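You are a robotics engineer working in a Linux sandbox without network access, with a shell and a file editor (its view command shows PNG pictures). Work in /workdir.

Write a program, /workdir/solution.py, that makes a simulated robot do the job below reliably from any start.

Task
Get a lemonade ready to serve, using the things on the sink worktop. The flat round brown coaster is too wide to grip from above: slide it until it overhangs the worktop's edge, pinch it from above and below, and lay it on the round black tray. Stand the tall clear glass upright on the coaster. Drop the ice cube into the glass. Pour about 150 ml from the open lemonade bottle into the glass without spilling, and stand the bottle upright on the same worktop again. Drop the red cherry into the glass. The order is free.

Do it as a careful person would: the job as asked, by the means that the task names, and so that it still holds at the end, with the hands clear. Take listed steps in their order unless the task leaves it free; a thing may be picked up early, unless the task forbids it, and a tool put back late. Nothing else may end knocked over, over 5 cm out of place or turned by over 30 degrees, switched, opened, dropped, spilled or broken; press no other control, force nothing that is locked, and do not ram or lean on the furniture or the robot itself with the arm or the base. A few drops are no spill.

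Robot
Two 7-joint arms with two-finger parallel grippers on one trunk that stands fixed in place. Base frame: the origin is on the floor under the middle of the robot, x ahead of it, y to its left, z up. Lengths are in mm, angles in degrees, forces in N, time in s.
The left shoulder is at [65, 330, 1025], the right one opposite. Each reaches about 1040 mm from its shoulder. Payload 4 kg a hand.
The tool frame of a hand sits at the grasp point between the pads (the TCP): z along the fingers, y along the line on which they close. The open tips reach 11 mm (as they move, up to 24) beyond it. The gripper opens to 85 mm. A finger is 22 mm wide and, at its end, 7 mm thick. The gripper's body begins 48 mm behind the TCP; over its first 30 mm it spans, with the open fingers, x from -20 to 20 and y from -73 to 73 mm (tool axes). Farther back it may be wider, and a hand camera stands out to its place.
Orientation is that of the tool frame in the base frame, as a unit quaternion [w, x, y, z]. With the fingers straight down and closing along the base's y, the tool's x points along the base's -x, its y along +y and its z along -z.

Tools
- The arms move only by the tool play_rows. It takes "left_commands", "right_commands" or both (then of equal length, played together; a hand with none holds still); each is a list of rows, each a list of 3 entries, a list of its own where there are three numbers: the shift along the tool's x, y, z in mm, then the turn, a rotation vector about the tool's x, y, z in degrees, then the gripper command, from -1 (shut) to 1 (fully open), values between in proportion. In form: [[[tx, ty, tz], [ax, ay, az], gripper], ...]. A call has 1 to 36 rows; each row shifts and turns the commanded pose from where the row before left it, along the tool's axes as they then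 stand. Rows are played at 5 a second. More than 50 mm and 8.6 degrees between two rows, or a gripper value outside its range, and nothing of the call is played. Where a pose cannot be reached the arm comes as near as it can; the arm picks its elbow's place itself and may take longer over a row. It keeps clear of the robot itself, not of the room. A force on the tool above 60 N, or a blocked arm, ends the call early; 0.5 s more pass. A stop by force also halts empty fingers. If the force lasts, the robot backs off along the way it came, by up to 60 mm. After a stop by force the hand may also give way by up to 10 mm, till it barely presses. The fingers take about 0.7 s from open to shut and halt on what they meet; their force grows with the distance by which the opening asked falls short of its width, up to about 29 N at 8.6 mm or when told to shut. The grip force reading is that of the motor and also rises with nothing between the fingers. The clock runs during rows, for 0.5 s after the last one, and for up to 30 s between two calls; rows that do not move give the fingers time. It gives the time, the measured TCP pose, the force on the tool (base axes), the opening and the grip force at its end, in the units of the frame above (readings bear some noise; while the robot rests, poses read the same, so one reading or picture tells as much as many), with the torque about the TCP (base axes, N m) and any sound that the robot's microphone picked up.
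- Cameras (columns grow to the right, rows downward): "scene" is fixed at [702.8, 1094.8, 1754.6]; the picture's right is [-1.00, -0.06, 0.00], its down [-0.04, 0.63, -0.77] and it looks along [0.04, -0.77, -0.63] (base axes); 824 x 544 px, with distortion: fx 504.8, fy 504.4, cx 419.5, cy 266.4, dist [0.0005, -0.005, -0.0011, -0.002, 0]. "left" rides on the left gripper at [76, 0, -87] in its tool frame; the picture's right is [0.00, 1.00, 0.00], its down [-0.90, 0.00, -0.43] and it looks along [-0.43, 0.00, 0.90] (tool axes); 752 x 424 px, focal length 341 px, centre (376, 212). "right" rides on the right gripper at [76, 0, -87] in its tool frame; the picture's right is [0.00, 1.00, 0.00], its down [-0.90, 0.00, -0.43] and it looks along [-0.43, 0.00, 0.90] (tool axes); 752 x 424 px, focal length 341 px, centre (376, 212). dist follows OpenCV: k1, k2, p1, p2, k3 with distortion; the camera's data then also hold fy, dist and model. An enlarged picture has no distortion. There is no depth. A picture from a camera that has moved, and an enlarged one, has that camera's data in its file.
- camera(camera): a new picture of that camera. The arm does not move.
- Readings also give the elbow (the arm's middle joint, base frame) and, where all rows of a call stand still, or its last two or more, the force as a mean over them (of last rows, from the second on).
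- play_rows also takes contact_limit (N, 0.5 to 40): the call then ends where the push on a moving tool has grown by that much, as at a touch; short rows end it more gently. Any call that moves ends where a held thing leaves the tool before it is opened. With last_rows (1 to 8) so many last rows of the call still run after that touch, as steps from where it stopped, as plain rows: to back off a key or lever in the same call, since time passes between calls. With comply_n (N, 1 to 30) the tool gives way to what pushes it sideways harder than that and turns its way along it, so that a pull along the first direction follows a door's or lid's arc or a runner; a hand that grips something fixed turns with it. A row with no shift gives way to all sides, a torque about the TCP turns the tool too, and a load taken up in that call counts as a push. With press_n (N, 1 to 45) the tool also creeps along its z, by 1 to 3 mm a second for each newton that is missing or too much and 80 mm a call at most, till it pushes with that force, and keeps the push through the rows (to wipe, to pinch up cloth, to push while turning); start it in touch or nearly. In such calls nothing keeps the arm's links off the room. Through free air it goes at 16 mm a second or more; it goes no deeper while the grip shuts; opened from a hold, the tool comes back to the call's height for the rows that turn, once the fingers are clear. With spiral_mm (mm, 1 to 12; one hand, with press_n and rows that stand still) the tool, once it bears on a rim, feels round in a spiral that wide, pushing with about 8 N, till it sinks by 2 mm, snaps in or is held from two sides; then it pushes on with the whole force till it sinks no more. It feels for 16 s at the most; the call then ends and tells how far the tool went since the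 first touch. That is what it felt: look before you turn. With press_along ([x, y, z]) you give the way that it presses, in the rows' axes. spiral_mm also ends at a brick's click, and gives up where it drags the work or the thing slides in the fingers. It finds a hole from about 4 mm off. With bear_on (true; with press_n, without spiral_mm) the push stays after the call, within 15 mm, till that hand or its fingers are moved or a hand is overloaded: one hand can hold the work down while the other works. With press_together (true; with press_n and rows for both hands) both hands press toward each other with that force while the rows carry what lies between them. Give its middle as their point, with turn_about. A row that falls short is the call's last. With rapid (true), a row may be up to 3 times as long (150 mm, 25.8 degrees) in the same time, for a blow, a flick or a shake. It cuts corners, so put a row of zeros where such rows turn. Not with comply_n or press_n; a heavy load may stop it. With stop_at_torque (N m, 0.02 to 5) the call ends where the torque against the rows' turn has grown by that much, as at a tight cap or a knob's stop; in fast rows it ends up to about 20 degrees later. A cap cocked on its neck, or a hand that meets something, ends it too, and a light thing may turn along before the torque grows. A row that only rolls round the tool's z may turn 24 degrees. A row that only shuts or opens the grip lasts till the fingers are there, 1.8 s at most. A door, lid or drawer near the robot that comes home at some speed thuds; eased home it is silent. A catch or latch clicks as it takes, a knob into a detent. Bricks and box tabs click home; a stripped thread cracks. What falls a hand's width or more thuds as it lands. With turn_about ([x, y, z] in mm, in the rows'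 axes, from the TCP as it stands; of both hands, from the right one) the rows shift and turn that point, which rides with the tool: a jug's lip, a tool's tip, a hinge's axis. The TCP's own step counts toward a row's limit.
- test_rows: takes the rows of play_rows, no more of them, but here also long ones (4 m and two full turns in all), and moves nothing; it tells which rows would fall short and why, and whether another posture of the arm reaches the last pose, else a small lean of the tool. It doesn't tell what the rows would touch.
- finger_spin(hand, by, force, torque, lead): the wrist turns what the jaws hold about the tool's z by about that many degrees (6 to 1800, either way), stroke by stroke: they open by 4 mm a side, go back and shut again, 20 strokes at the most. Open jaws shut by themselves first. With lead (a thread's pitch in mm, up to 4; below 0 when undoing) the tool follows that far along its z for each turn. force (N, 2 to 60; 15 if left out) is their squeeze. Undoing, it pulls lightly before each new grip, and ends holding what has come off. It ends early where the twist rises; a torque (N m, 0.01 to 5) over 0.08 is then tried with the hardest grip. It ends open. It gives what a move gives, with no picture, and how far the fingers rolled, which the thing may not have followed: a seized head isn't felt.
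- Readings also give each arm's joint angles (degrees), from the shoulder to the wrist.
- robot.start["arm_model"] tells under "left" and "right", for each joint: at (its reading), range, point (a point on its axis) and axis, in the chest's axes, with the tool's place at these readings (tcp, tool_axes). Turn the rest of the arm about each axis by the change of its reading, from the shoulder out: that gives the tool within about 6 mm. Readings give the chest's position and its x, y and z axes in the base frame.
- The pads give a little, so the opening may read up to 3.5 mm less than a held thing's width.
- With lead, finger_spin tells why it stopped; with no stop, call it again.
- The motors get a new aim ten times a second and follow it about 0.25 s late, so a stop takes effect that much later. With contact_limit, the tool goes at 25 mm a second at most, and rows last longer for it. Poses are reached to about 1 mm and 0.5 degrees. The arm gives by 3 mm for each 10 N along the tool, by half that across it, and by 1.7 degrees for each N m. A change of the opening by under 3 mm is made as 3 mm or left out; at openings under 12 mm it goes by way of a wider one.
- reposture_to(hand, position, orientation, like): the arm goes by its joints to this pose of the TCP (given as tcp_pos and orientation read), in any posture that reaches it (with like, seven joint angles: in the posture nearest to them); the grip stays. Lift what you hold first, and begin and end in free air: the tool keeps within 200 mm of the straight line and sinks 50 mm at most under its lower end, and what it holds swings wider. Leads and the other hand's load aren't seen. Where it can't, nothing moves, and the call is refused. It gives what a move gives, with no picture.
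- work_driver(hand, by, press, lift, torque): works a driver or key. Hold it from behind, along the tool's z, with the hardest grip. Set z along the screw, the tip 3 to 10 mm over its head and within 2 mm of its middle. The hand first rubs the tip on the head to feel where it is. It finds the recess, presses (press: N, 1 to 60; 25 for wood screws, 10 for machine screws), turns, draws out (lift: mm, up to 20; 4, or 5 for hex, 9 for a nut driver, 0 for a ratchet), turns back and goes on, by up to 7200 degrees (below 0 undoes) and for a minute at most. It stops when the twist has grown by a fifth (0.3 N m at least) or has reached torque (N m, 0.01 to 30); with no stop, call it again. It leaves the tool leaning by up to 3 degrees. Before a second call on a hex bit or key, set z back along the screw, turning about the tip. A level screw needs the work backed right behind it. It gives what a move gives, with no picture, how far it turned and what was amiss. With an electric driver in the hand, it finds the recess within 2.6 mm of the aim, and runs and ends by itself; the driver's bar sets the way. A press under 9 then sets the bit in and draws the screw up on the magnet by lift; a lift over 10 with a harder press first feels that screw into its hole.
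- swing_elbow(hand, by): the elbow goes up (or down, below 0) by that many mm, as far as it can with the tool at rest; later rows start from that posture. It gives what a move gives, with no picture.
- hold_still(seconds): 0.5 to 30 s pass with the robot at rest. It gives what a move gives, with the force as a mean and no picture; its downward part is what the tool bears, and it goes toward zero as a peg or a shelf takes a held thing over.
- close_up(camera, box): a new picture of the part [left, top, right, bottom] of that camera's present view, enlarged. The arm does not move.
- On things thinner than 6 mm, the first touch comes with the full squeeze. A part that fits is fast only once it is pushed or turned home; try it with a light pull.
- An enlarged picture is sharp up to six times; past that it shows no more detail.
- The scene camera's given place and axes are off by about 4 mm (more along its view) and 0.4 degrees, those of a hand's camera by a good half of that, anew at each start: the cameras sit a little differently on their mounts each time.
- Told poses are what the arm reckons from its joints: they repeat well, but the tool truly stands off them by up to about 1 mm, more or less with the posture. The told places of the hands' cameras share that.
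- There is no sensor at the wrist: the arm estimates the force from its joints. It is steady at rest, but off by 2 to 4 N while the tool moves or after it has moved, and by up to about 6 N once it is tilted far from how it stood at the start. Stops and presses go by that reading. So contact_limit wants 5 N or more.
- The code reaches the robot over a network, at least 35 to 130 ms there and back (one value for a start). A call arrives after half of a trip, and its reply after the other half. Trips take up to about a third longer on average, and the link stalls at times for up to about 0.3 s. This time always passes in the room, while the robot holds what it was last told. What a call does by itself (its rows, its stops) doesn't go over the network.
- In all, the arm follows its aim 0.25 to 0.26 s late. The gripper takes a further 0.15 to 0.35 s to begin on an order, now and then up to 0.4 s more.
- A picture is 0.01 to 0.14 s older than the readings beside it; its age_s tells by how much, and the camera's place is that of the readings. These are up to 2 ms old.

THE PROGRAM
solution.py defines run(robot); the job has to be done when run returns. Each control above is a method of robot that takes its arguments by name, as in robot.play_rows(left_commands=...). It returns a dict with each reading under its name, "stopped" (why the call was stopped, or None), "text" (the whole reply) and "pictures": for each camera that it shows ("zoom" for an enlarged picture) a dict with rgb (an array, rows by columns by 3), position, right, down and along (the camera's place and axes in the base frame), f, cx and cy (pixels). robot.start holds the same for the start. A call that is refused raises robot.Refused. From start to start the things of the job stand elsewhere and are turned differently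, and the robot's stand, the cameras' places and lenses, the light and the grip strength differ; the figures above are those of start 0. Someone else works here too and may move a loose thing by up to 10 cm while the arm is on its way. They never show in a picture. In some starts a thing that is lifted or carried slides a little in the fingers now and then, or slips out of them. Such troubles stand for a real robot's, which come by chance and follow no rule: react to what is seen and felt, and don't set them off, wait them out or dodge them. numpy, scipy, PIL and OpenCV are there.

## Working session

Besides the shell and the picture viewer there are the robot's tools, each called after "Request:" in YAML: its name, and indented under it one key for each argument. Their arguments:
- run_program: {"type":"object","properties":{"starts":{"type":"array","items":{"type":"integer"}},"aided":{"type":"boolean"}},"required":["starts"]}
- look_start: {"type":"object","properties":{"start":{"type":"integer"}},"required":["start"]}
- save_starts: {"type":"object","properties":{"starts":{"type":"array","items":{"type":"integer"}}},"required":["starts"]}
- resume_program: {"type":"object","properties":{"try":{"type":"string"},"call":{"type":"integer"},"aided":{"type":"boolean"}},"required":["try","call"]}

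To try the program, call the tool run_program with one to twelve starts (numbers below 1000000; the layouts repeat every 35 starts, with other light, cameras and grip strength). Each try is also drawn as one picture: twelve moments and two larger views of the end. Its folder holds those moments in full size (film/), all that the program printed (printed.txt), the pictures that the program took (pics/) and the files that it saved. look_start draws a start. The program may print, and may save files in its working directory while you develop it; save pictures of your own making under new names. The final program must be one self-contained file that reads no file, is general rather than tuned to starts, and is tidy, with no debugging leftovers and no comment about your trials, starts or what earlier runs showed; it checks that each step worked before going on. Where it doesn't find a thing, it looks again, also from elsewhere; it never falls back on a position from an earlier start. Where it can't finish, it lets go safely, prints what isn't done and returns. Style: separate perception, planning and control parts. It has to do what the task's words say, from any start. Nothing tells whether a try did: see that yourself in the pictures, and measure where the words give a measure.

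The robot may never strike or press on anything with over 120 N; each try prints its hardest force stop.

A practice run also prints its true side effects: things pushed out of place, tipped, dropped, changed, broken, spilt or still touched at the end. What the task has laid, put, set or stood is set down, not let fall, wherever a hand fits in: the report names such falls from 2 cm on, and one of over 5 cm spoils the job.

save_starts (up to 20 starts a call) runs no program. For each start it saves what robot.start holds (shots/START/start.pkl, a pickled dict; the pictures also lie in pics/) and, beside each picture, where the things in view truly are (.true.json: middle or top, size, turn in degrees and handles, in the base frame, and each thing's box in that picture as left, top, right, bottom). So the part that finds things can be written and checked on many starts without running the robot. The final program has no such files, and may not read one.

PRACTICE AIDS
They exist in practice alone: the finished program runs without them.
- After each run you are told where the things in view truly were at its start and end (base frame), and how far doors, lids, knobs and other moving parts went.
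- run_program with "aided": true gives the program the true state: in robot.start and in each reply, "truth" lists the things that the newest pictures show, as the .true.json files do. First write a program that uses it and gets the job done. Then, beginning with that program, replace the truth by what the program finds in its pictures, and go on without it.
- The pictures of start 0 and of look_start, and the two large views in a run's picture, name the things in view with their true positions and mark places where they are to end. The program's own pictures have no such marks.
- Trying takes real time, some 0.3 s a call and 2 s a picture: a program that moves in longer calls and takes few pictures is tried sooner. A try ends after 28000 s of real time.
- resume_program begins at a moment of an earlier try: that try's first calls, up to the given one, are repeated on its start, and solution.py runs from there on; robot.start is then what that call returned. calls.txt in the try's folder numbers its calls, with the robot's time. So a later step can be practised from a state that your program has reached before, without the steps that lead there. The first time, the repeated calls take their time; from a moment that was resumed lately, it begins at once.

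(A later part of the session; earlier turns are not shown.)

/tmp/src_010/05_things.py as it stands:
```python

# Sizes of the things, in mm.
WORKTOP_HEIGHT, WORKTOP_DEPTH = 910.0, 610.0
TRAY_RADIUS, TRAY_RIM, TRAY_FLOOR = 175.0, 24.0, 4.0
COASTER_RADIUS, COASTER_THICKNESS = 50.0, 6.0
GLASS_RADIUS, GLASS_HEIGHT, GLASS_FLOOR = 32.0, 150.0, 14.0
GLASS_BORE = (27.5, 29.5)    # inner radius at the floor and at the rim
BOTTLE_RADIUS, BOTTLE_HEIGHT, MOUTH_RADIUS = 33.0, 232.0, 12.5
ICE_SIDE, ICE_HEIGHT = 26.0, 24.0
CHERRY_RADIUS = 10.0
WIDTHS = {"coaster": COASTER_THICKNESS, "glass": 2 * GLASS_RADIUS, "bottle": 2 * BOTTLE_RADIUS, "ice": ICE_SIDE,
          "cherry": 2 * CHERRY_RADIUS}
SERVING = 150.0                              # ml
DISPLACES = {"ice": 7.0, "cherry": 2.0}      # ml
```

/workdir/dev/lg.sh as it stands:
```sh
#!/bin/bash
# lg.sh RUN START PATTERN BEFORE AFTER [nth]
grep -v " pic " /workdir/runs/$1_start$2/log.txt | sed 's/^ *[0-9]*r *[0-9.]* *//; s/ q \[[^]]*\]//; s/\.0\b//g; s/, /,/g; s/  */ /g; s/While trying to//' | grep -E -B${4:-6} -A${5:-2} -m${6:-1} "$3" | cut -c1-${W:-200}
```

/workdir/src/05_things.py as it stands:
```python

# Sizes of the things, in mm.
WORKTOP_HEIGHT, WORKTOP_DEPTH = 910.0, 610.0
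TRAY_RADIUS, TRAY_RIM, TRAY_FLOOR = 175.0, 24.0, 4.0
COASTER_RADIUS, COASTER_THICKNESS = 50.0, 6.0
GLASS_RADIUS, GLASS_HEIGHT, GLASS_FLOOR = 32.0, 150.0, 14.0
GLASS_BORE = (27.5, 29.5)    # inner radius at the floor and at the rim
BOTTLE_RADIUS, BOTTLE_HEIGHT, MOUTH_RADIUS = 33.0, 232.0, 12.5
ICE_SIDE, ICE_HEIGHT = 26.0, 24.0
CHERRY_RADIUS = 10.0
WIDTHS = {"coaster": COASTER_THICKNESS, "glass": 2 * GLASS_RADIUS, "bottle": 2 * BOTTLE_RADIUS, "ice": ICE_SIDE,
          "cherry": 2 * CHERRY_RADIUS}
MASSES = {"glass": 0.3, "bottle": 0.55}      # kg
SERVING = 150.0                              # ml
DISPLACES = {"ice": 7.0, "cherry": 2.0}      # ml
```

View /workdir/dev/v.png

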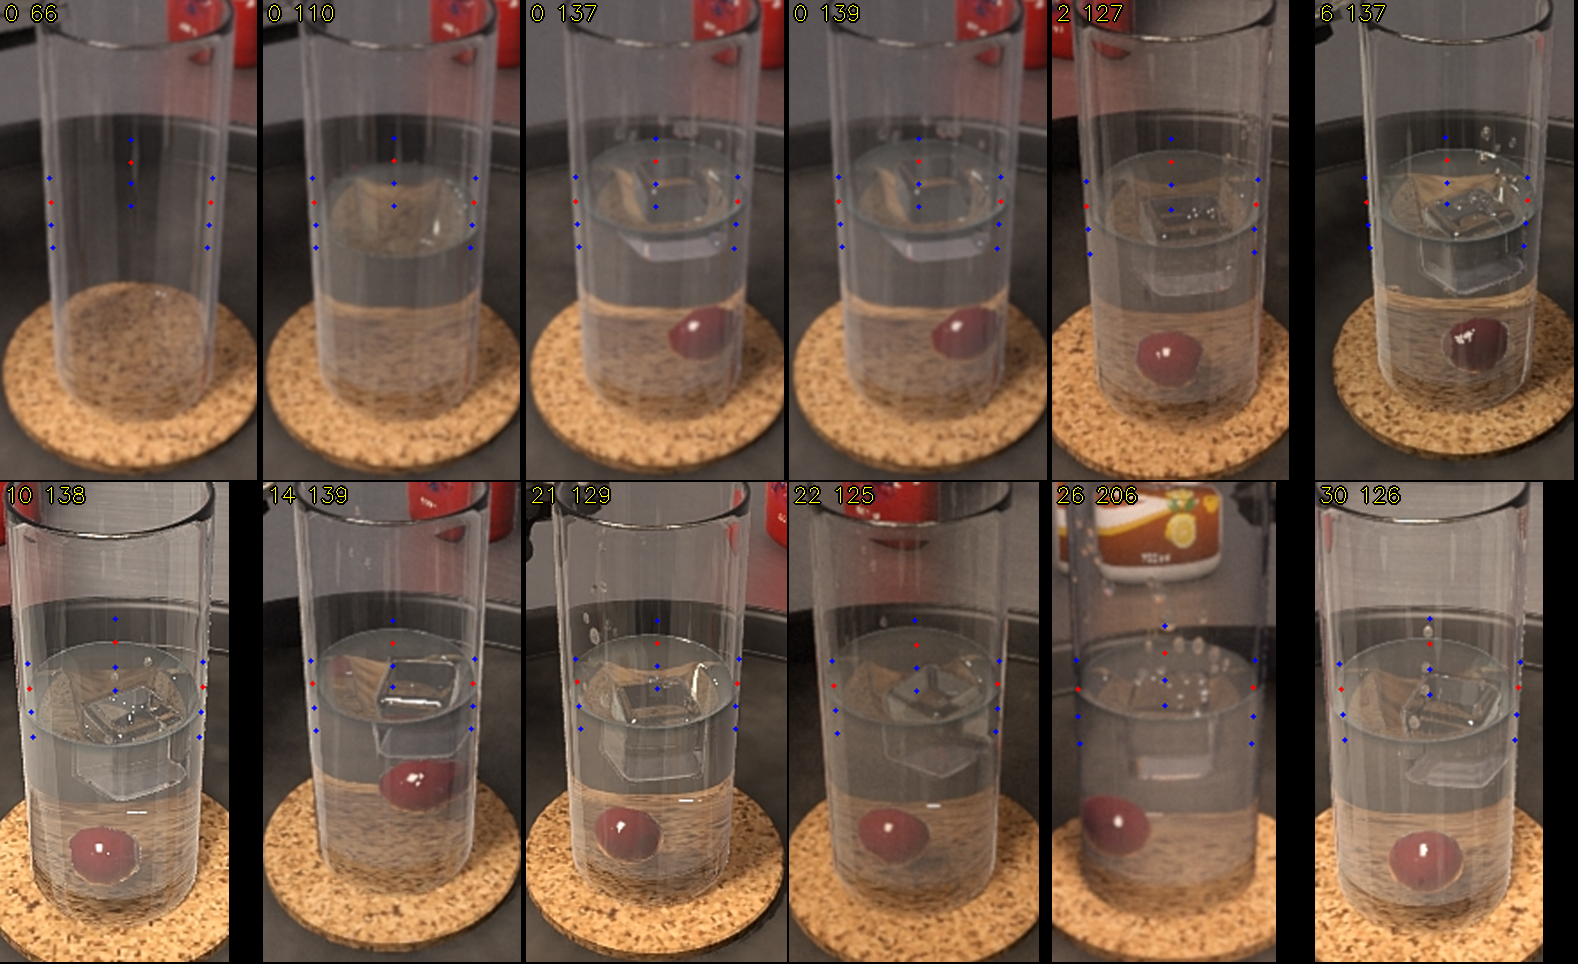

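```bash
cd /workdir && sed -i 's/DISPLACES = {"ice": 7.0, "cherry": 2.0}      # ml/DISPLACES = {"ice": 15.0, "cherry": 4.0}     # ml/' src/05_things.py && cat src/34_moves.py src/36_planner.py
```

```text
def sighting(target, R, below, distance):
    """The pose with axes R whose camera has the target at this distance, so many degrees under the fingers' line."""
    ray = np.array([-np.sin(np.radians(below)), 0.0, np.cos(np.radians(below))])
    return holding(EYE + distance * ray, target, R)


def lowest_corner(opening, pitch):
    """In the tool frame: the middle of the fingertips' lower edge, for a hand that is pitched down."""
    return np.array([-11.0 if pitch < 90 else 0.0, 0.0, fingertip(opening)])


def pad_point(opening, pitch, height):
    """In the tool frame: the point that lies so high over the fingertips' lower edge, and best within the pads."""
    inward, p = np.interp(pitch, (50, 70, 90), (0.7 * height, 0.85 * height, 11.0)), np.radians(pitch)
    return np.array([inward - 11.0, 0.0, fingertip(opening) - (height - inward * np.cos(p)) / np.sin(p)])


def station(side, arm):
    """A plan that has an idle hand out of the other arm's way."""
    outward = 55.0 if side == "left" else -55.0
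    pose = Pose(arm.shoulder + heading(outward) * 400 + UP * 245, aim(outward, 70))
    return Plan(side, (pose,), (arm.postures_for([pose])[0],), legs=(Leg([pose]),))


@dataclass
class Tilt:
    """Poses of the hand that tip the bottle about its lip over the glass."""
    hold: Hold
    glass: np.ndarray
    azimuth: float     # where the hand points
    sense: float       # +1 tips the bottle's mouth to the hand's right

    ANGLES = (0, 30, 45, 60, 75, 90, 110)
    SHORT = (100, 40, 10, 6, 4, 4, 4)          # of the lip, before the middle of the glass
    ABOVE = (140, 110, 75, 38, 24, 20, 20)     # of the lip, over the rim

    @property
    def flow(self):
        return heading(self.azimuth - 90 * self.sense)

    def lip(self, angle):
        short, above = np.interp(angle, self.ANGLES, self.SHORT), np.interp(angle, self.ANGLES, self.ABOVE)
        return self.glass - self.flow * short + UP * (GLASS_HEIGHT + above)

    def pose(self, angle):
        lip = UP * BOTTLE_HEIGHT + heading(self.hold.azimuth - 90 * self.sense) * (MOUTH_RADIUS - 2)
        R = turn(heading(self.azimuth), self.sense * angle) @ self.hold.level(self.azimuth)
        return holding(self.hold.point(lip), self.lip(angle), R)

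    def poses(self, begin, end):
        between = [angle for angle in self.ANGLES if min(begin, end) < angle < max(begin, end)]
        return [self.pose(angle) for angle in sorted(between, reverse=end < begin) + [end]]


class Dosing:
    """Decides how the bottle is tipped, from the amounts that are seen in the glass after each step."""

    YIELD, WEIR = 25.0, 15.0    # ml that a degree frees; ml that flow in a step at one degree over the brim

    def __init__(self, amount):
        self.amount, self.gain = amount, 0.0

    def note(self, amount):
        self.amount, self.gain = amount, float(np.clip(amount - self.amount, 0.0, 18.0))

    def is_enough(self):
        """Whether the stream that is still under way makes up what is missing."""
        return self.amount + 0.7 * self.gain >= SERVING

    def step(self):
        """Degrees by which to tip on, for a flow that dwindles as the glass fills."""
        wanted = float(np.clip((SERVING - self.amount) / 3, 4.0, 12.0))
        return wanted / self.YIELD + 0.6 * (wanted - self.gain) / self.WEIR


class Moves:
    """The ways in which each thing can be handled. A stage yields the legs that might follow a plan."""

    TOP_GRASPS = (  # the pitch; that of the look before, and its sight line, oblique because steel glares from above
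        (40, 40, 12), (50, 50, 4), (90, 90, 38), (82, 82, 44), (68, 50, 4), (90, 50, 4))
    FORK_OPENING, PINCH_OPENING, LAY_OPENING = 55.0, 50.0, 26.0
    RESTS_INSIDE = 15.0    # of the coaster's middle, behind the worktop's edge
    LIFT = 66.0            # of a carried thing's foot: it clears the tray's rim even if the thing slides a little

    def __init__(self, arms, world):
        self.arms, self.world = arms, world

    def azimuths(self, side, place, widest, step):
        """Directions in which a hand may point at a place, with their turn from the arm's own."""
        outward = azimuth_of(place - self.arms[side].shoulder)
        return [(outward + swing, abs(swing)) for swing in np.arange(-widest, widest + 1, step)]

    def reach_cost(self, side, place):
        return apart(place, self.arms[side].shoulder) / 400

    # ---- a free hand ----

    def views(self, target, azimuth, elevation, distance):
        """Poses from which the camera sees a target, as nearly as they may in this direction."""
        def stage(plan):
            for swing, nearer, below in itertools.product(range(-45, 46, 15), (1.0, 0.85, 1.2), (20, 10)):
                pose = sighting(target, aim(azimuth + swing, elevation - below), below, distance * nearer)
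                yield Leg([pose], abs(swing) / 15 + abs(1 - nearer) * 6 + (below < 20) * 0.5
                          + self.reach_cost(plan.side, target))
        return stage

    @staticmethod
    def transits(goal):
        """Ways to a pose: straight, or up, across and down."""
        def stage(plan):
            now = plan.poses[-1]
            yield Leg([goal])
            for height in (1130.0, 1210.0, 1290.0):
                over = [pose.at_height(max(height, pose.p[2])) for pose in (now, goal)]
                yield Leg(over + [goal], height / 2000)
                yield Leg([over[0], Pose(over[1].p, now.R), over[1], goal], 0.2 + height / 2000)
        return stage

    def heights(self, pose):
        """Poses in free air near this one, at which the arm can change its posture."""
        def stage(plan):
            inward = unit(vec(self.arms[plan.side].shoulder - pose.p, 0.0))
            for pull, height, lean in itertools.product((0, 80, 160, 240, -80), (1270, 1210, 1130), (0, 25)):
                high = Pose(pose.p + inward * pull, turn(np.cross(UP, inward), lean) @ pose.R)
                deep = max(0.0, self.world.worktop.coordinates(high.p)[0] - 150)
                yield Leg([high.at_height(max(height, pose.p[2]))],
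                          abs(pull) / 200 + deep / 100 + (1270 - height) / 60 + lean / 15)
        return stage

    # ---- the coaster ----

    def forks(self, slant):
        """Two fingertips are stood behind the coaster, to draw it to the edge at this slant."""
        place, azimuth = self.world.places["coaster"], self.world.worktop.azimuth + slant
        seated = np.sqrt(COASTER_RADIUS ** 2 - (self.FORK_OPENING / 2) ** 2)

        def stage(plan):
            for pitch in (75, 88, 60, 50):
                start = holding(lowest_corner(self.FORK_OPENING, pitch),
                                place + heading(azimuth) * (seated + 20) + UP * 1.5, aim(azimuth, pitch))
                touching = start.moved(-heading(azimuth) * (20 - 4.5 / np.tan(np.radians(pitch))))
                poses = [start.moved(-heading(azimuth) * back + UP * rise)
                         for back, rise in ((130, 130), (70, 60), (0, 25), (0, 0))]
                yield Leg(poses, abs(pitch - 75) / 30 + abs(slant) / 30 + self.reach_cost(plan.side, place),
                          self.FORK_OPENING, ("coaster",), takes=Hold.of("coaster", place, touching), looks=3)
        return stage

    def draws(self, plan):
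        now, worktop = plan.poses[-1], self.world.worktop
        pull = -heading(plan.hold.azimuth)
        inside = worktop.coordinates(now.place(plan.hold.foot))[0]
        end = now.moved(pull * (inside - self.RESTS_INSIDE) / (-pull @ heading(worktop.azimuth)))
        from_corner = worktop.coordinates(end.place(plan.hold.foot))[1] - worktop.right_end
        if from_corner > 28:
            yield Leg([end], max(0.0, 75 - from_corner) / 30, self.FORK_OPENING, carries=plan.hold)

    def leaves(self, plan):
        ahead = heading(plan.hold.azimuth)
        clear = plan.poses[-1].moved(ahead * 8)
        yield Leg([clear, clear.moved(UP * 30), clear.moved(UP * 110 - ahead * 50)], 0.0, self.FORK_OPENING,
                  ("coaster",))

    def pinches(self, plan):
        """A level hand takes the overhang by its faces, with the lower finger clear of the worktop."""
        place, worktop = self.world.places["coaster"], self.world.worktop
        inside = worktop.coordinates(place)[0]
        for slant, roll in itertools.product(range(-50, 51, 10), (90, -90)):
            a = np.radians(slant)
            short = max(24.0, (inside + 5 + 11 * abs(np.sin(a))) / np.cos(a))
            if short < COASTER_RADIUS - 10:
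                azimuth = worktop.azimuth + slant
                pinch = holding(UP * fingertip(0), place + UP * COASTER_THICKNESS / 2 - heading(azimuth) * short,
                                aim(azimuth, 0, roll))
                before = pinch.backed(45)
                yield Leg([before.moved(UP * 120), before, pinch], short / 12 + self.reach_cost(plan.side, place),
                          self.PINCH_OPENING, ("coaster",), takes=Hold.of("coaster", place, pinch), looks=1)

    def lays(self, plan):
        """The coaster comes down on the tray with its far edge first."""
        hold, now, goal = plan.hold, plan.poses[-1], self.world.places["tray"] + UP * TRAY_FLOOR
        far_edge = hold.point(heading(hold.azimuth) * COASTER_RADIUS)
        for (azimuth, swing), lift in itertools.product(self.azimuths(plan.side, goal, 60, 15), (80, 200)):
            R = turn(heading(azimuth + 90), 40) @ hold.level(azimuth)
            down = holding(far_edge, goal + heading(azimuth) * COASTER_RADIUS + UP * 3, R)
            yield Leg([now.moved(UP * lift), down.moved(UP * (lift - 15) - heading(azimuth) * 50), down],
                      swing / 60 + lift / 400, COASTER_THICKNESS, carries=hold)

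    def lowerings(self, plan):
        """The open lower finger takes the coaster's near edge down to the tray and slips out."""
        now = plan.poses[-1]
        ahead = unit(vec(now.R[:, 2], 0.0))
        far_edge = now.place(plan.hold.point(heading(plan.hold.azimuth) * COASTER_RADIUS))
        under = np.array([0.0, -np.sign(now.R[2, 1]) * (self.LAY_OPENING / 2 + 7), fingertip(self.LAY_OPENING)])
        low = holding(under, vec(far_edge - ahead * 90, self.world.places["tray"][2] + TRAY_FLOOR + 5), now.R)
        out = low.moved(-ahead * 20)
        yield Leg([low, out, out.moved(-ahead * 40 + UP * 110)], 0.0, self.LAY_OPENING, ("coaster",))

    # ---- glass and bottle ----

    def side_grasps(self, name):
        place = self.world.places[name]
        styles, rise = {"glass": (((10, 88), (25, 98), (40, 115)), 0),
                        "bottle": (((0, 100), (12, 100), (20, 100)), 65)}[name]

        def stage(plan):
            for (azimuth, swing), (pitch, height) in itertools.product(self.azimuths(plan.side, place, 75, 15), styles):
                grasp = Pose(place + UP * height, aim(azimuth, pitch))
                poses = [grasp.backed(back).moved(UP * rise * share)
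                         for back, share in ((150, 1), (90, 1), (66, 0.5), (44, 0), (22, 0), (0, 0))]
                yield Leg(poses, swing / 60 + pitch / 30 + self.reach_cost(plan.side, place),
                          ignore=(name,), takes=Hold.of(name, place, grasp), looks=5)
        return stage

    def detours(self, side, start, end):
        """Ways between two poses, with a cost for each: straight, nearer to the robot, or high up."""
        yield [start, end], 0.0
        shoulder = self.arms[side].shoulder
        for share, pull in itertools.product((0.15, 0.5), (100, 190)):
            between = start.toward(end, [share])[0]
            yield [start, between.moved(unit(vec(shoulder - between.p, 0.0)) * pull), end], 0.2 + pull / 400
        yield [start, start.moved(UP * 140), end.at_height(start.p[2] + 140), end], 1.5

    def lifted(self, plan):
        """The pose above the plan's last one in which the load's foot is at carrying height or more."""
        now = plan.poses[-1]
        return now.moved(UP * max(0.0, self.world.worktop.height + self.LIFT - now.place(plan.hold.foot)[2]))

    def carries(self, goal, halts=False):
        """The thing stays upright and is stood at the goal. It may halt where the camera sees the goal past it."""
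        def stage(plan):
            hold, start = plan.hold, self.lifted(plan)
            for azimuth, swing in self.azimuths(plan.side, goal, 60, 20):
                down = holding(hold.foot, goal, hold.level(azimuth))
                over = holding(hold.foot, vec(goal, self.world.worktop.height + self.LIFT), down.R)
                aside = heading(azimuth + 90) * np.copysign(160, (start.p - goal) @ heading(azimuth + 90))
                halt = over.moved(aside - heading(azimuth) * 150) if halts else over
                for way, cost in self.detours(plan.side, start, halt):
                    yield Leg(way + [over, down], cost + swing / 60, WIDTHS[hold.name], ("coaster",), hold)
        return stage

    @staticmethod
    def releases(plan):
        clear = plan.poses[-1].backed(85)
        rise = 65 if plan.hold.name == "bottle" else 10
        yield Leg([clear, clear.backed(45).moved(UP * rise)], ignore=(plan.hold.name,))

    def pour_starts(self, plan):
        """The bottle is brought beside the glass, so that it will pour toward the other arm."""
        glass, start = self.world.places["glass"], self.lifted(plan)
        for azimuth, swing in self.azimuths(plan.side, glass, 45, 15):
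            tilt = Tilt(plan.hold, glass, azimuth, 1.0 if plan.side == "left" else -1.0)
            for way, cost in self.detours(plan.side, start, tilt.pose(0)):
                yield Leg(way, cost + swing / 60, 2 * BOTTLE_RADIUS, carries=plan.hold, tilt=tilt)

    @staticmethod
    def pours(plan):
        tilt = plan.legs[-1].tilt
        yield Leg(tilt.poses(0, tilt.ANGLES[-1]), 0.0, 2 * BOTTLE_RADIUS, carries=plan.hold, tilt=tilt)

    def watches(self, tilt):
        """The other hand looks into the glass from the side, across the stream."""
        target = tilt.glass + UP * 75

        def stage(plan):
            for slant, distance in itertools.product(range(20, 161, 10), (290, 340, 400)):
                azimuth = tilt.azimuth + tilt.sense * slant
                pose = holding(EYE, target - heading(azimuth) * distance + UP * 195, aim(azimuth, 0))
                yield Leg([pose], abs(slant - 50) / 30 + distance / 100)
        return stage

    # ---- ice and cherry ----

    def top_grasps(self, name):
        place, width = self.world.places[name], WIDTHS[name]
        middle = place + UP * SHAPES[name][0][1] / 2

        def stage(plan):
            outward = azimuth_of(place - self.arms[plan.side].shoulder)
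            azimuths = [(azimuth, swing / 90) for azimuth, swing in self.azimuths(plan.side, place, 120, 20)]
            if name == "ice":
                azimuths = [(self.world.ice_yaw + quarter + off,
                             abs(off) / 10 + abs(wrap(self.world.ice_yaw + quarter + off - outward)) / 90)
                            for quarter in range(0, 360, 90) for off in (0, -12, 12, -26, 26)]
            for (azimuth, cost), (pitch, view_pitch, below) in itertools.product(azimuths, self.TOP_GRASPS):
                grasp = holding(pad_point(width, pitch, middle[2] - place[2] - 2.0), middle, aim(azimuth, pitch))
                poses = [sighting(middle, aim(azimuth, view_pitch), below, distance) for distance in (260, 190)]
                cost += (pitch - view_pitch) / 60 + self.reach_cost(plan.side, place)
                cost += abs(pitch - 50) / 80 if name == "ice" else (90 - pitch) / 15
                for room, margin, tight in ((36, MARGIN, 0.0), (20, MARGIN, 0.7), (11, 0.0, 2.5)):
                    yield Leg(poses + [grasp.backed(45), grasp], cost + tight, width + room, (name, "coaster"),
                              takes=Hold.of(name, place, grasp), margin=margin)
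        return stage

    def drops(self, plan):
        """The thing is brought to where the camera sees the glass's floor, then near the glass and over its mouth."""
        hold, start, glass = plan.hold, self.lifted(plan), self.world.places["glass"]
        middle = hold.point(UP * SHAPES[hold.name][0][1] / 2)
        taken = np.degrees(np.arcsin(-hold.upright[2, 2]))
        for (azimuth, swing), pitch in itertools.product(self.azimuths(plan.side, glass, 60, 20), (30, 40, 50, 65)):
            view = sighting(glass + UP * 30, aim(azimuth, 23), 22, 320)
            over = holding(middle, glass + UP * (GLASS_HEIGHT + 24), aim(azimuth, pitch))
            near = over.moved(-heading(azimuth) * 75 + UP * 15)
            high = [pose.at_height(near.p[2] + 80) for pose in (start, view)]
            for way, more in ([start], 0.0), ([start, high[0]], 0.4), ([start, *high], 0.8):
                yield Leg(way + [view, near, over], swing / 60 + abs(pitch - taken) / 60 + more, WIDTHS[hold.name],
                          ("coaster",), hold, margin=0.0 if more else MARGIN)

    # ---- free places ----

    def free_places(self, name, near):
        """Places on the worktop where a thing would stand well apart from the others, nearest first."""
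        worktop = self.world.worktop
        places = np.array([worktop.at(inward, leftward) for inward in range(80, 420, 40)
                           for leftward in range(-600, 600, 40)])
        room = np.minimum(self.world.gap_to_things(places, (name,)), worktop.margin(places) + 30)
        room = np.minimum(room, gap_to_cylinder(places, self.world.places["tray"], TRAY_RADIUS, TRAY_RIM) + 30)
        return sorted(places[room > 100], key=lambda place: apart(place, near))


class Planner:
    """Chooses the hand and the poses for a step. Each method gives its plans best first."""

    def __init__(self, arms, world, bystanders, variety=0.0):
        self.arms, self.world, self.bystanders = arms, world, bystanders
        self.moves, self.judge = Moves(arms, world), Judge(arms, world, bystanders, variety)

    def supposing(self, name, place):
        return Planner(self.arms, self.world.with_place(name, place), self.bystanders, self.judge.variety)

    def by_either_hand(self, *stages, sides=SIDES):
        return sorted((plan for side in sides for plan in self.judge.search(Plan(side), *stages)),
                      key=lambda plan: plan.cost)

    def onward(self, state, *stages):
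        """Plans that go on from where a hand is now."""
        return self.judge.search(state, *stages)

    # ---- the steps ----

    def push(self):
        """Draw the coaster to a place on the edge at which it can be pinched."""
        plans, moves = [], self.moves
        for slant in sorted(range(-60, 61, 12), key=abs):
            pushes = self.by_either_hand(moves.forks(slant), moves.draws, moves.leaves)
            if pushes:
                spot = pushes[0].legs[1].poses[-1].place(pushes[0].hold.foot)
                pinches = self.supposing("coaster", spot).pinch()
                plans += [replace(push, cost=push.cost + pinches[0].cost) for push in pushes if pinches]
            if plans and min(plan.cost for plan in plans) < 8.5 + abs(slant) / 12:
                break
        return sorted(plans, key=lambda plan: plan.cost)

    def pinch(self):
        return self.by_either_hand(self.moves.pinches, self.moves.lays, self.moves.lowerings)

    def shift(self, name, goal, halts=False):
        return self.by_either_hand(self.moves.side_grasps(name), self.moves.carries(goal, halts), self.moves.releases)

    def drop(self, name):
        return self.by_either_hand(self.moves.top_grasps(name), self.moves.drops)

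    def pour(self):
        return self.by_either_hand(self.moves.side_grasps("bottle"), self.moves.pour_starts, self.moves.pours)

    def make_room(self, plan_step, needed):
        """Plans that stand the glass or the bottle aside, if that frees the way for a step with another thing."""
        for name in ("glass", "bottle"):
            if name == needed or name not in self.world.places or self.world.rests_on(name, "tray", TRAY_RADIUS):
                continue
            if plan_step(self.supposing(name, None)):
                for place in self.moves.free_places(name, self.world.places[name])[:12]:
                    plans = self.shift(name, place)
                    if plans and plan_step(self.supposing(name, place)):
                        return plans
        return []

    # ---- getting there ----

    def escape(self, state, opening):
        """The short way out for a hand that stands too close to something; none if it stands free."""
        now = state.poses[-1]
        if self.judge.clearance(now, opening) > MARGIN + 4:
            return []
        ways = [[now, now.backed(back), now.backed(back).moved(UP * rise)]
                for back, rise in ((0, 110), (40, 90), (90, 60), (90, 0))]
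        _, costs = self.judge.follow(state.side, ways, np.tile(state.postures[-1], (len(ways), 1)))
        room = [np.mean([min(self.judge.clearance(pose, opening), 20.0) for pose in sweep(way, 15.0, 5.0)])
                for way in ways]
        return ways[np.argmax(room - np.minimum(costs, 100.0))][1:]

    def fitted(self, plan, arrivals):
        """Ways that arrive at the plan's first pose, dearer as they leave the arm less able to go on; best first."""
        postures = np.array([plan.postures[0]] + [way.postures[-1] for way in arrivals])
        _, costs = self.judge.follow(plan.side, [plan.poses[:1] + plan.poses] * len(postures), postures)
        costs = np.minimum(costs, 6.0)
        return sorted((replace(way, cost=way.cost + 3 * max(0.0, cost - costs[0]))
                       for way, cost in zip(arrivals, costs[1:])), key=lambda way: way.cost)

    def suits(self, state, plan):
        """Whether an arm that has come to the plan's first pose is about as able to go on as was planned."""
        return self.fitted(plan, [state])[0].cost < 3.0

    def direct_way(self, state, plan):
        """Poses that lead to the plan's first pose without a change of posture, or None."""
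        ways = self.fitted(plan, self.onward(state, self.moves.transits(plan.poses[0])))
        return ways[0].poses[1:] if ways and ways[0].cost < 3.0 else None

    def way_with_swing(self, state, plan):
        """A way up into free air, and one that leads from there, in a new posture, down to the plan."""
        ups = self.onward(state, self.moves.heights(state.poses[-1])) or [state]
        downs = self.judge.search(Plan(plan.side), self.moves.heights(plan.poses[0]),
                                  self.moves.transits(plan.poses[0]))
        pairs = sorted(itertools.product(ups, self.fitted(plan, downs)), key=lambda pair: pair[0].cost + pair[1].cost)
        return next(((up, down) for up, down in pairs
                     if self.judge.swing_is_clear(plan.side, up.postures[-1], down.postures[0])), None)
```

```bash
cd /workdir && cat src/32_judge.py src/50_job.py; cat dev/replay.py; dev/lg.sh 020 4 "no way was found" 22 3
```

```text
MARGIN = 6.0    # that the hand keeps from things


@dataclass
class Leg:
    """Poses that a hand passes in straight lines, and what it must keep clear on the way."""
    poses: list
    cost: float = 0.0
    opening: float = OPEN
    ignore: tuple = ()       # things that the hand or its load is meant to touch
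    carries: Hold = None
    takes: Hold = None       # what the hand holds after this leg
    looks: int = 2           # how many of the first poses are for looking at the thing to be taken
    margin: float = MARGIN
    tilt: object = None


@dataclass
class Plan:
    """Legs for one hand, one after the other, with the joint angles at their poses."""
    side: str
    poses: tuple = ()
    postures: tuple = ()
    hold: Hold = None
    legs: tuple = ()
    cost: float = 0.0

    def way_along(self, leg):
        return list(self.poses[-1:] or leg.poses[:1]) + leg.poses


class Judge:
    """Tells which legs an arm can follow without touching anything, and ranks them."""

    LINK_RADIUS = 55.0
    STRENGTH = 33.8    # N m that the shoulder can still lift

    def __init__(self, arms, world, bystanders, variety):
        """bystanders: for each arm, the postures in which it stands while the other one moves.
        variety: the most that is added to a leg's cost by chance, so that a plan that failed gives way to others."""
        self.arms, self.world, self.variety = arms, world, variety
        self.bystander = {side: cKDTree(arms[OTHER[side]].links(np.array(bystanders[OTHER[side]])).reshape(-1, 3))
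                          for side in SIDES}

    def gap_to_other_arm(self, side, points):
        return self.bystander[side].query(points, distance_upper_bound=250.0)[0] - self.LINK_RADIUS - 25.0

    def hand_gap(self, side, poses, leg):
        """The least room that hand and load have between these poses; below zero the way is blocked."""
        shape, ignore = hand_points(leg.opening), leg.ignore
        keep = np.where(np.arange(len(shape)) < PAD_POINTS, -1.0, 4.0)
        if leg.carries:
            shape, ignore = np.vstack([shape, leg.carries.points]), ignore + (leg.carries.name,)
            keep = np.r_[keep, np.full(len(leg.carries.points), -8.0)]
        passed = sweep(poses, 20.0, 5.0)
        points = np.array([pose.p for pose in passed])[:, None] + shape @ np.array([pose.R.T for pose in passed])
        if (self.world.gap_to_room(points) < keep).any():
            return -1.0
        gap = self.world.gap_to_things(points, ignore).min() - leg.margin
        if gap < 0:
            return gap
        column = gap_to_cylinder(points, self.arms[side].shoulder, 65.0, 70.0)
        return min(gap, column.min(), self.gap_to_other_arm(side, points[::3, ::3]).min())

    def clearance(self, pose, opening):
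        """The room that an empty hand has in this pose."""
        points = pose.place(hand_points(opening))
        return min(self.world.gap_to_room(points).min(), self.world.gap_to_things(points).min())

    def arm_gap(self, side, links):
        """The room that elbow and forearm have."""
        forearm = links[:, Arm.ELBOW:Arm.WRIST + 1]
        lowest = forearm - UP * self.LINK_RADIUS / 2
        gap = np.minimum(self.world.gap_to_things(lowest), self.world.gap_to_room(lowest))
        return np.minimum(gap, self.gap_to_other_arm(side, forearm)).min(1) - self.LINK_RADIUS

    def follow(self, side, ways, q, loads=0.0):
        """Tracks ways of equal length from the postures q; gives the postures and a cost for each way."""
        arm, postures = self.arms[side], []
        reached, loads = np.ones(len(ways), bool), np.broadcast_to(loads, len(ways))
        slack, bend, gap, reserve = np.full((4, len(ways)), 99.0)
        for k in range(1, len(ways[0])):
            ends = [way[k - 1:k + 1] for way in ways]
            count = 1 + int(max(max(distance / 70, angle / 14) for distance, angle in (a.gap(b) for a, b in ends)))
            steps = [a.toward(b, np.arange(1, count + 1) / count) for a, b in ends]
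            for i in range(count):
                last = i == count - 1
                q, miss = arm.solve(q, [way[i] for way in steps], 7 if last else 4)
                links = arm.links(q)
                reached &= miss < (2.0 if last else 8.0)
                slack, bend = np.minimum(slack, arm.slack(q)), np.minimum(bend, q[:, 3])
                gap = np.minimum(gap, self.arm_gap(side, links))
                reserve = np.minimum(reserve, self.STRENGTH - arm.moment(links, loads))
            postures.append(q)
        cost = (np.maximum(0, 15 - slack) / 6 + np.maximum(0, 35 - bend) / 10 + np.maximum(0, 25 - gap) / 15
                + np.maximum(0, 2 - reserve) + np.maximum(0, arm.swivel(links) - 40) / 30
                + np.maximum(0, 150 - arm.elbow_height(q)) / 100)
        return np.stack(postures, 1), np.where(reached & (gap > 0) & (reserve > 0), cost, np.inf)

    def appended(self, side, offers):
        """For offers of (plan, leg, cost): the plans with the leg added, where it can be followed."""
        if offers[0][0].poses:
            q = np.array([plan.postures[-1] for plan, _, _ in offers])
        else:
            q = self.arms[side].postures_for([leg.poses[0] for _, leg, _ in offers])
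            offers = offers * (len(q) // len(offers))
        longest = max(len(leg.poses) for _, leg, _ in offers)
        ways = [plan.way_along(leg) + leg.poses[-1:] * (longest - len(leg.poses)) for plan, leg, _ in offers]
        loads = [MASSES.get(leg.carries.name, 0.0) if leg.carries else 0.0 for _, leg, _ in offers]
        postures, costs = self.follow(side, ways, q, loads)
        return [Plan(side, plan.poses + tuple(leg.poses), plan.postures + tuple(angles[:len(leg.poses)]),
                     leg.takes or plan.hold, plan.legs + (leg,), cost + more)
                for (plan, leg, cost), angles, more in zip(offers, postures, costs) if np.isfinite(more)]

    def extend(self, plans, stage, wanted):
        """The plans, each with a leg of this stage added; the likeliest are judged first, till there are enough."""
        offers = sorted(((plan, leg, plan.cost + leg.cost + self.variety * random.random())
                         for plan in plans for leg in stage(plan)), key=lambda offer: offer[2])
        found, batch = [], []
        for index, (plan, leg, cost) in enumerate(offers, 1):
            gap = self.hand_gap(plan.side, plan.way_along(leg), leg)
            if gap >= 0:
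                batch.append((plan, leg, cost + max(0.0, 20 - gap) / 12))
            if batch and (len(batch) == 8 + 2 * wanted or index == len(offers)):
                found, batch = sorted(found + self.appended(plan.side, batch), key=lambda p: p.cost), []
                if len(found) >= wanted and found[0].cost < cost + 1.0:
                    break
        return found[:2 * wanted]

    def search(self, start, *stages):
        """Plans that lead from the start through one leg of each stage; best first."""
        for wanted in (3, 24):
            plans, exhausted = [start], True
            for stage in stages:
                plans = self.extend(plans, stage, wanted)
                exhausted &= len(plans) < wanted
            if plans or exhausted:
                break
        return plans

    def swing_is_clear(self, side, start, goal):
        """Whether the hand stays clear while the joints turn evenly from one posture to another."""
        p, R, _, _ = self.arms[side].forward(start + np.linspace(0, 1, 20)[:, None] * (goal - start))
        points = p[:, None] + hand_points(OPEN) @ R.transpose(0, 2, 1)
        return min(self.world.gap_to_room(points).min(), self.world.gap_to_things(points).min()) > 20


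# ======================================================================
# The job
# ======================================================================

class Changed(Trouble):
    """Something is not where the plan had it, so that a new plan is needed."""


class Lost(Trouble):
    """A thing is not seen where it was looked for."""

    def __init__(self, name):
        super().__init__(f"the {name} is not in sight")
        self.name = name


class Crew:
    """Both hands, with what they know of the room: moves them about and keeps that knowledge fresh."""

    def __init__(self, robot):
        start = robot.start
        self.link = Link(robot)
        self.hands = {side: Hand(self.link, side) for side in SIDES}
        self.arms = {side: Arm(start["arm_model"][side], start["chest position"], start["chest axes"])
                     for side in SIDES}
        self.stations = {side: station(side, self.arms[side]) for side in SIDES}
        self.world, self.setbacks = None, 0

    def holder(self, name):
        return next((hand for hand in self.hands.values() if hand.hold and hand.hold.name == name), None)

    def planner(self, **bystanders):
        """A planner that takes an idle arm to be at its station, unless postures are given for it."""
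        return Planner(self.arms, self.world,
                       {side: bystanders.get(side, [hand.posture] if hand.hold else self.stations[side].postures)
                        for side, hand in self.hands.items()}, float(np.clip(self.setbacks - 1, 0, 4)) / 2)

    def present_planner(self):
        return self.planner(**{side: [hand.posture] for side, hand in self.hands.items()})

    def onward(self, hand, *stages):
        """The best plan that goes on from where the hand is, and that the robot can follow."""
        for plan in self.present_planner().onward(hand.state, *stages)[:6]:
            if hand.can_follow(plan.poses[1:]):
                return plan
        raise Trouble(f"the {hand.side} hand has no way to go on")

    # ---- moving a free hand ----

    def travel(self, plan):
        """Brings a hand to the plan's first pose, in a posture that suits the plan; tells whether there was a way."""
        hand, planner = self.hands[plan.side], self.present_planner()
        hand.move(planner.escape(hand.state, hand.width), STEADY)
        hand.opening = plan.legs[0].opening
        way = planner.direct_way(hand.state, plan)
        arrived = way is not None and hand.can_follow([*way, *plan.poses[1:]])
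        if arrived:
            hand.move(way)
            if planner.suits(hand.state, plan):
                return True
        found = planner.way_with_swing(hand.state, plan)
        if found:
            up, down = found
            hand.move(up.poses[1:])
            hand.swing(down.poses[0], down.postures[0])
            hand.move(down.poses[1:])
        return arrived or found is not None

    def stand_by(self, side):
        hand, plan = self.hands[side], self.stations[side]
        if not hand.hold and hand.pose.gap(plan.poses[0])[0] > 20 and not self.travel(plan):
            raise Trouble(f"the {side} hand cannot get out of the way")

    def begin(self, plans, what):
        """Brings a hand to the beginning of the first plan that the robot can follow."""
        firsts = list({id(plan.legs[0]): plan.legs[0] for plan in plans}.values())
        for alike in ([plan for plan in plans if plan.legs[0] is leg] for leg in firsts[:5]):
            hand = self.hands[alike[0].side]
            self.stand_by(OTHER[hand.side])
            if self.travel(alike[0]):
                for plan in alike:
                    if hand.can_follow(plan.poses):
                        return plan
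        raise Trouble(f"no way was found to {what}")
"""state(run,k): a Job on the mock robot in the state of log entry k."""
import sys,os,pickle;sys.path.insert(0,'/workdir/dev')
os.makedirs('/tmp/mock',exist_ok=True);os.chdir('/tmp/mock')
from mock import *
def state(run,k,**q):
    L=pickle.load(open(f'/workdir/runs/{run}/log.pkl','rb'));l=L[k];n=int(run.split('start')[1]);m=Mock(n%35)
    for s in S.SIDES: m.q[s]=np.array(q.get(s,l['hands'][s][4]),float);m.P[s]=m.fk(s);m.w[s]=l['hands'][s][2]
    m.W.places.update(l['places']);m.start={**m.d,**m.reply()};m.start['pictures']=m.d['pictures']
    S.note_truth(m.start);J=S.Job(m);S.JOB[0]=J;J.world=S.replace(m.W,places=dict(m.W.places))
    if 'world' in l: w=l['world'];J.world=S.World(S.Worktop(*w[0]),dict(l['places']),w[1],w[2])
    else: J.world=S.replace(J.world,ice_yaw=l['truth']['ice']['yaw'] if 'ice' in l['truth'] else 0)
    for s,(foot,up) in l['holds'].items(): J.hands[s].hold=S.Hold(l['hands'][s][3],foot,up);m.held[s]=(l['hands'][s][3],foot,up[2]);J.hands[s].opening=0
    return J,m,L
345.7 r play 19 [381,-545,1072] F [-1,1,2] w 19.5 4.7 cherry[1,0,4] t67 
 look 70 drop:glass 0.73 0.28 err [-4,0,0]
349.5 r play 10 [468,-508,1124] F [1,-1,-2] w 19.5 5.4 cherry[3,0,1] t25 
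 look 73 drop:glass 0.68 0.26 err [-1,1,0]
352.3 r play 7 [538,-480,1109] F [0,-2,2] w 19.2 3.9 cherry[3,0,2] t25 
 truth: cherry [547,-477,1096] -> [534,-473,969] tilt 100
353.5 r play 1 [538,-480,1108] F [0,-2,2] w 37.5 0 ['heard: thud']
357.2 r play 15 [380,-546,1073] F [1,0,1] w 37.5 0 
 novelty 75 18.8
 look 76 drop:glass 0.73 0.25 err [-3,0,0]
384.1 r play 20 [768,-171,1126] F [0,-1,2] w 85.2 0.1 
 look 78 approach:bottle 0.70 0.14 err [-1,1,0]
386.3 r play 3 [823,-177,1105] F [-2,0,1] w 85.2 0.1 
 look 80 approach:bottle 0.71 0.21 err [-1,1,0]
388 r play 2 [845,-178,1064] F [0,-2,0] w 85.2 0.1 
 look 82 approach:bottle 0.71 0.10 err [0,1,0]
389.8 r play 2 [866,-181,1024] F [-3,-1,1] w 85.2 0 
 look 84 approach:bottle 0.62 0.22 err [0,1,0]
391.2 r play 1 [886,-182,1017] F [-1,-1,1] w 85.2 0 
 look 86 approach:bottle 0.56 0.19 err [0,1,0]
392.9 r play 2 [907,-185,1009] F [0,-1,0] w 85.2 0.1 
394.9 r play 1 [907,-185,1010] F [0,-1,1] w 57.6 38.2 
 pour the lemonade: no way was found to tip the bottle over the glass and watch it.
 pour the lemonade: no way was found to tip the bottle over the glass and watch it.
 pour the lemonade: no way was found to tip the bottle over the glass and watch it.
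 pour the lemonade: no way was found to tip the bottle over the glass and watch it.
```

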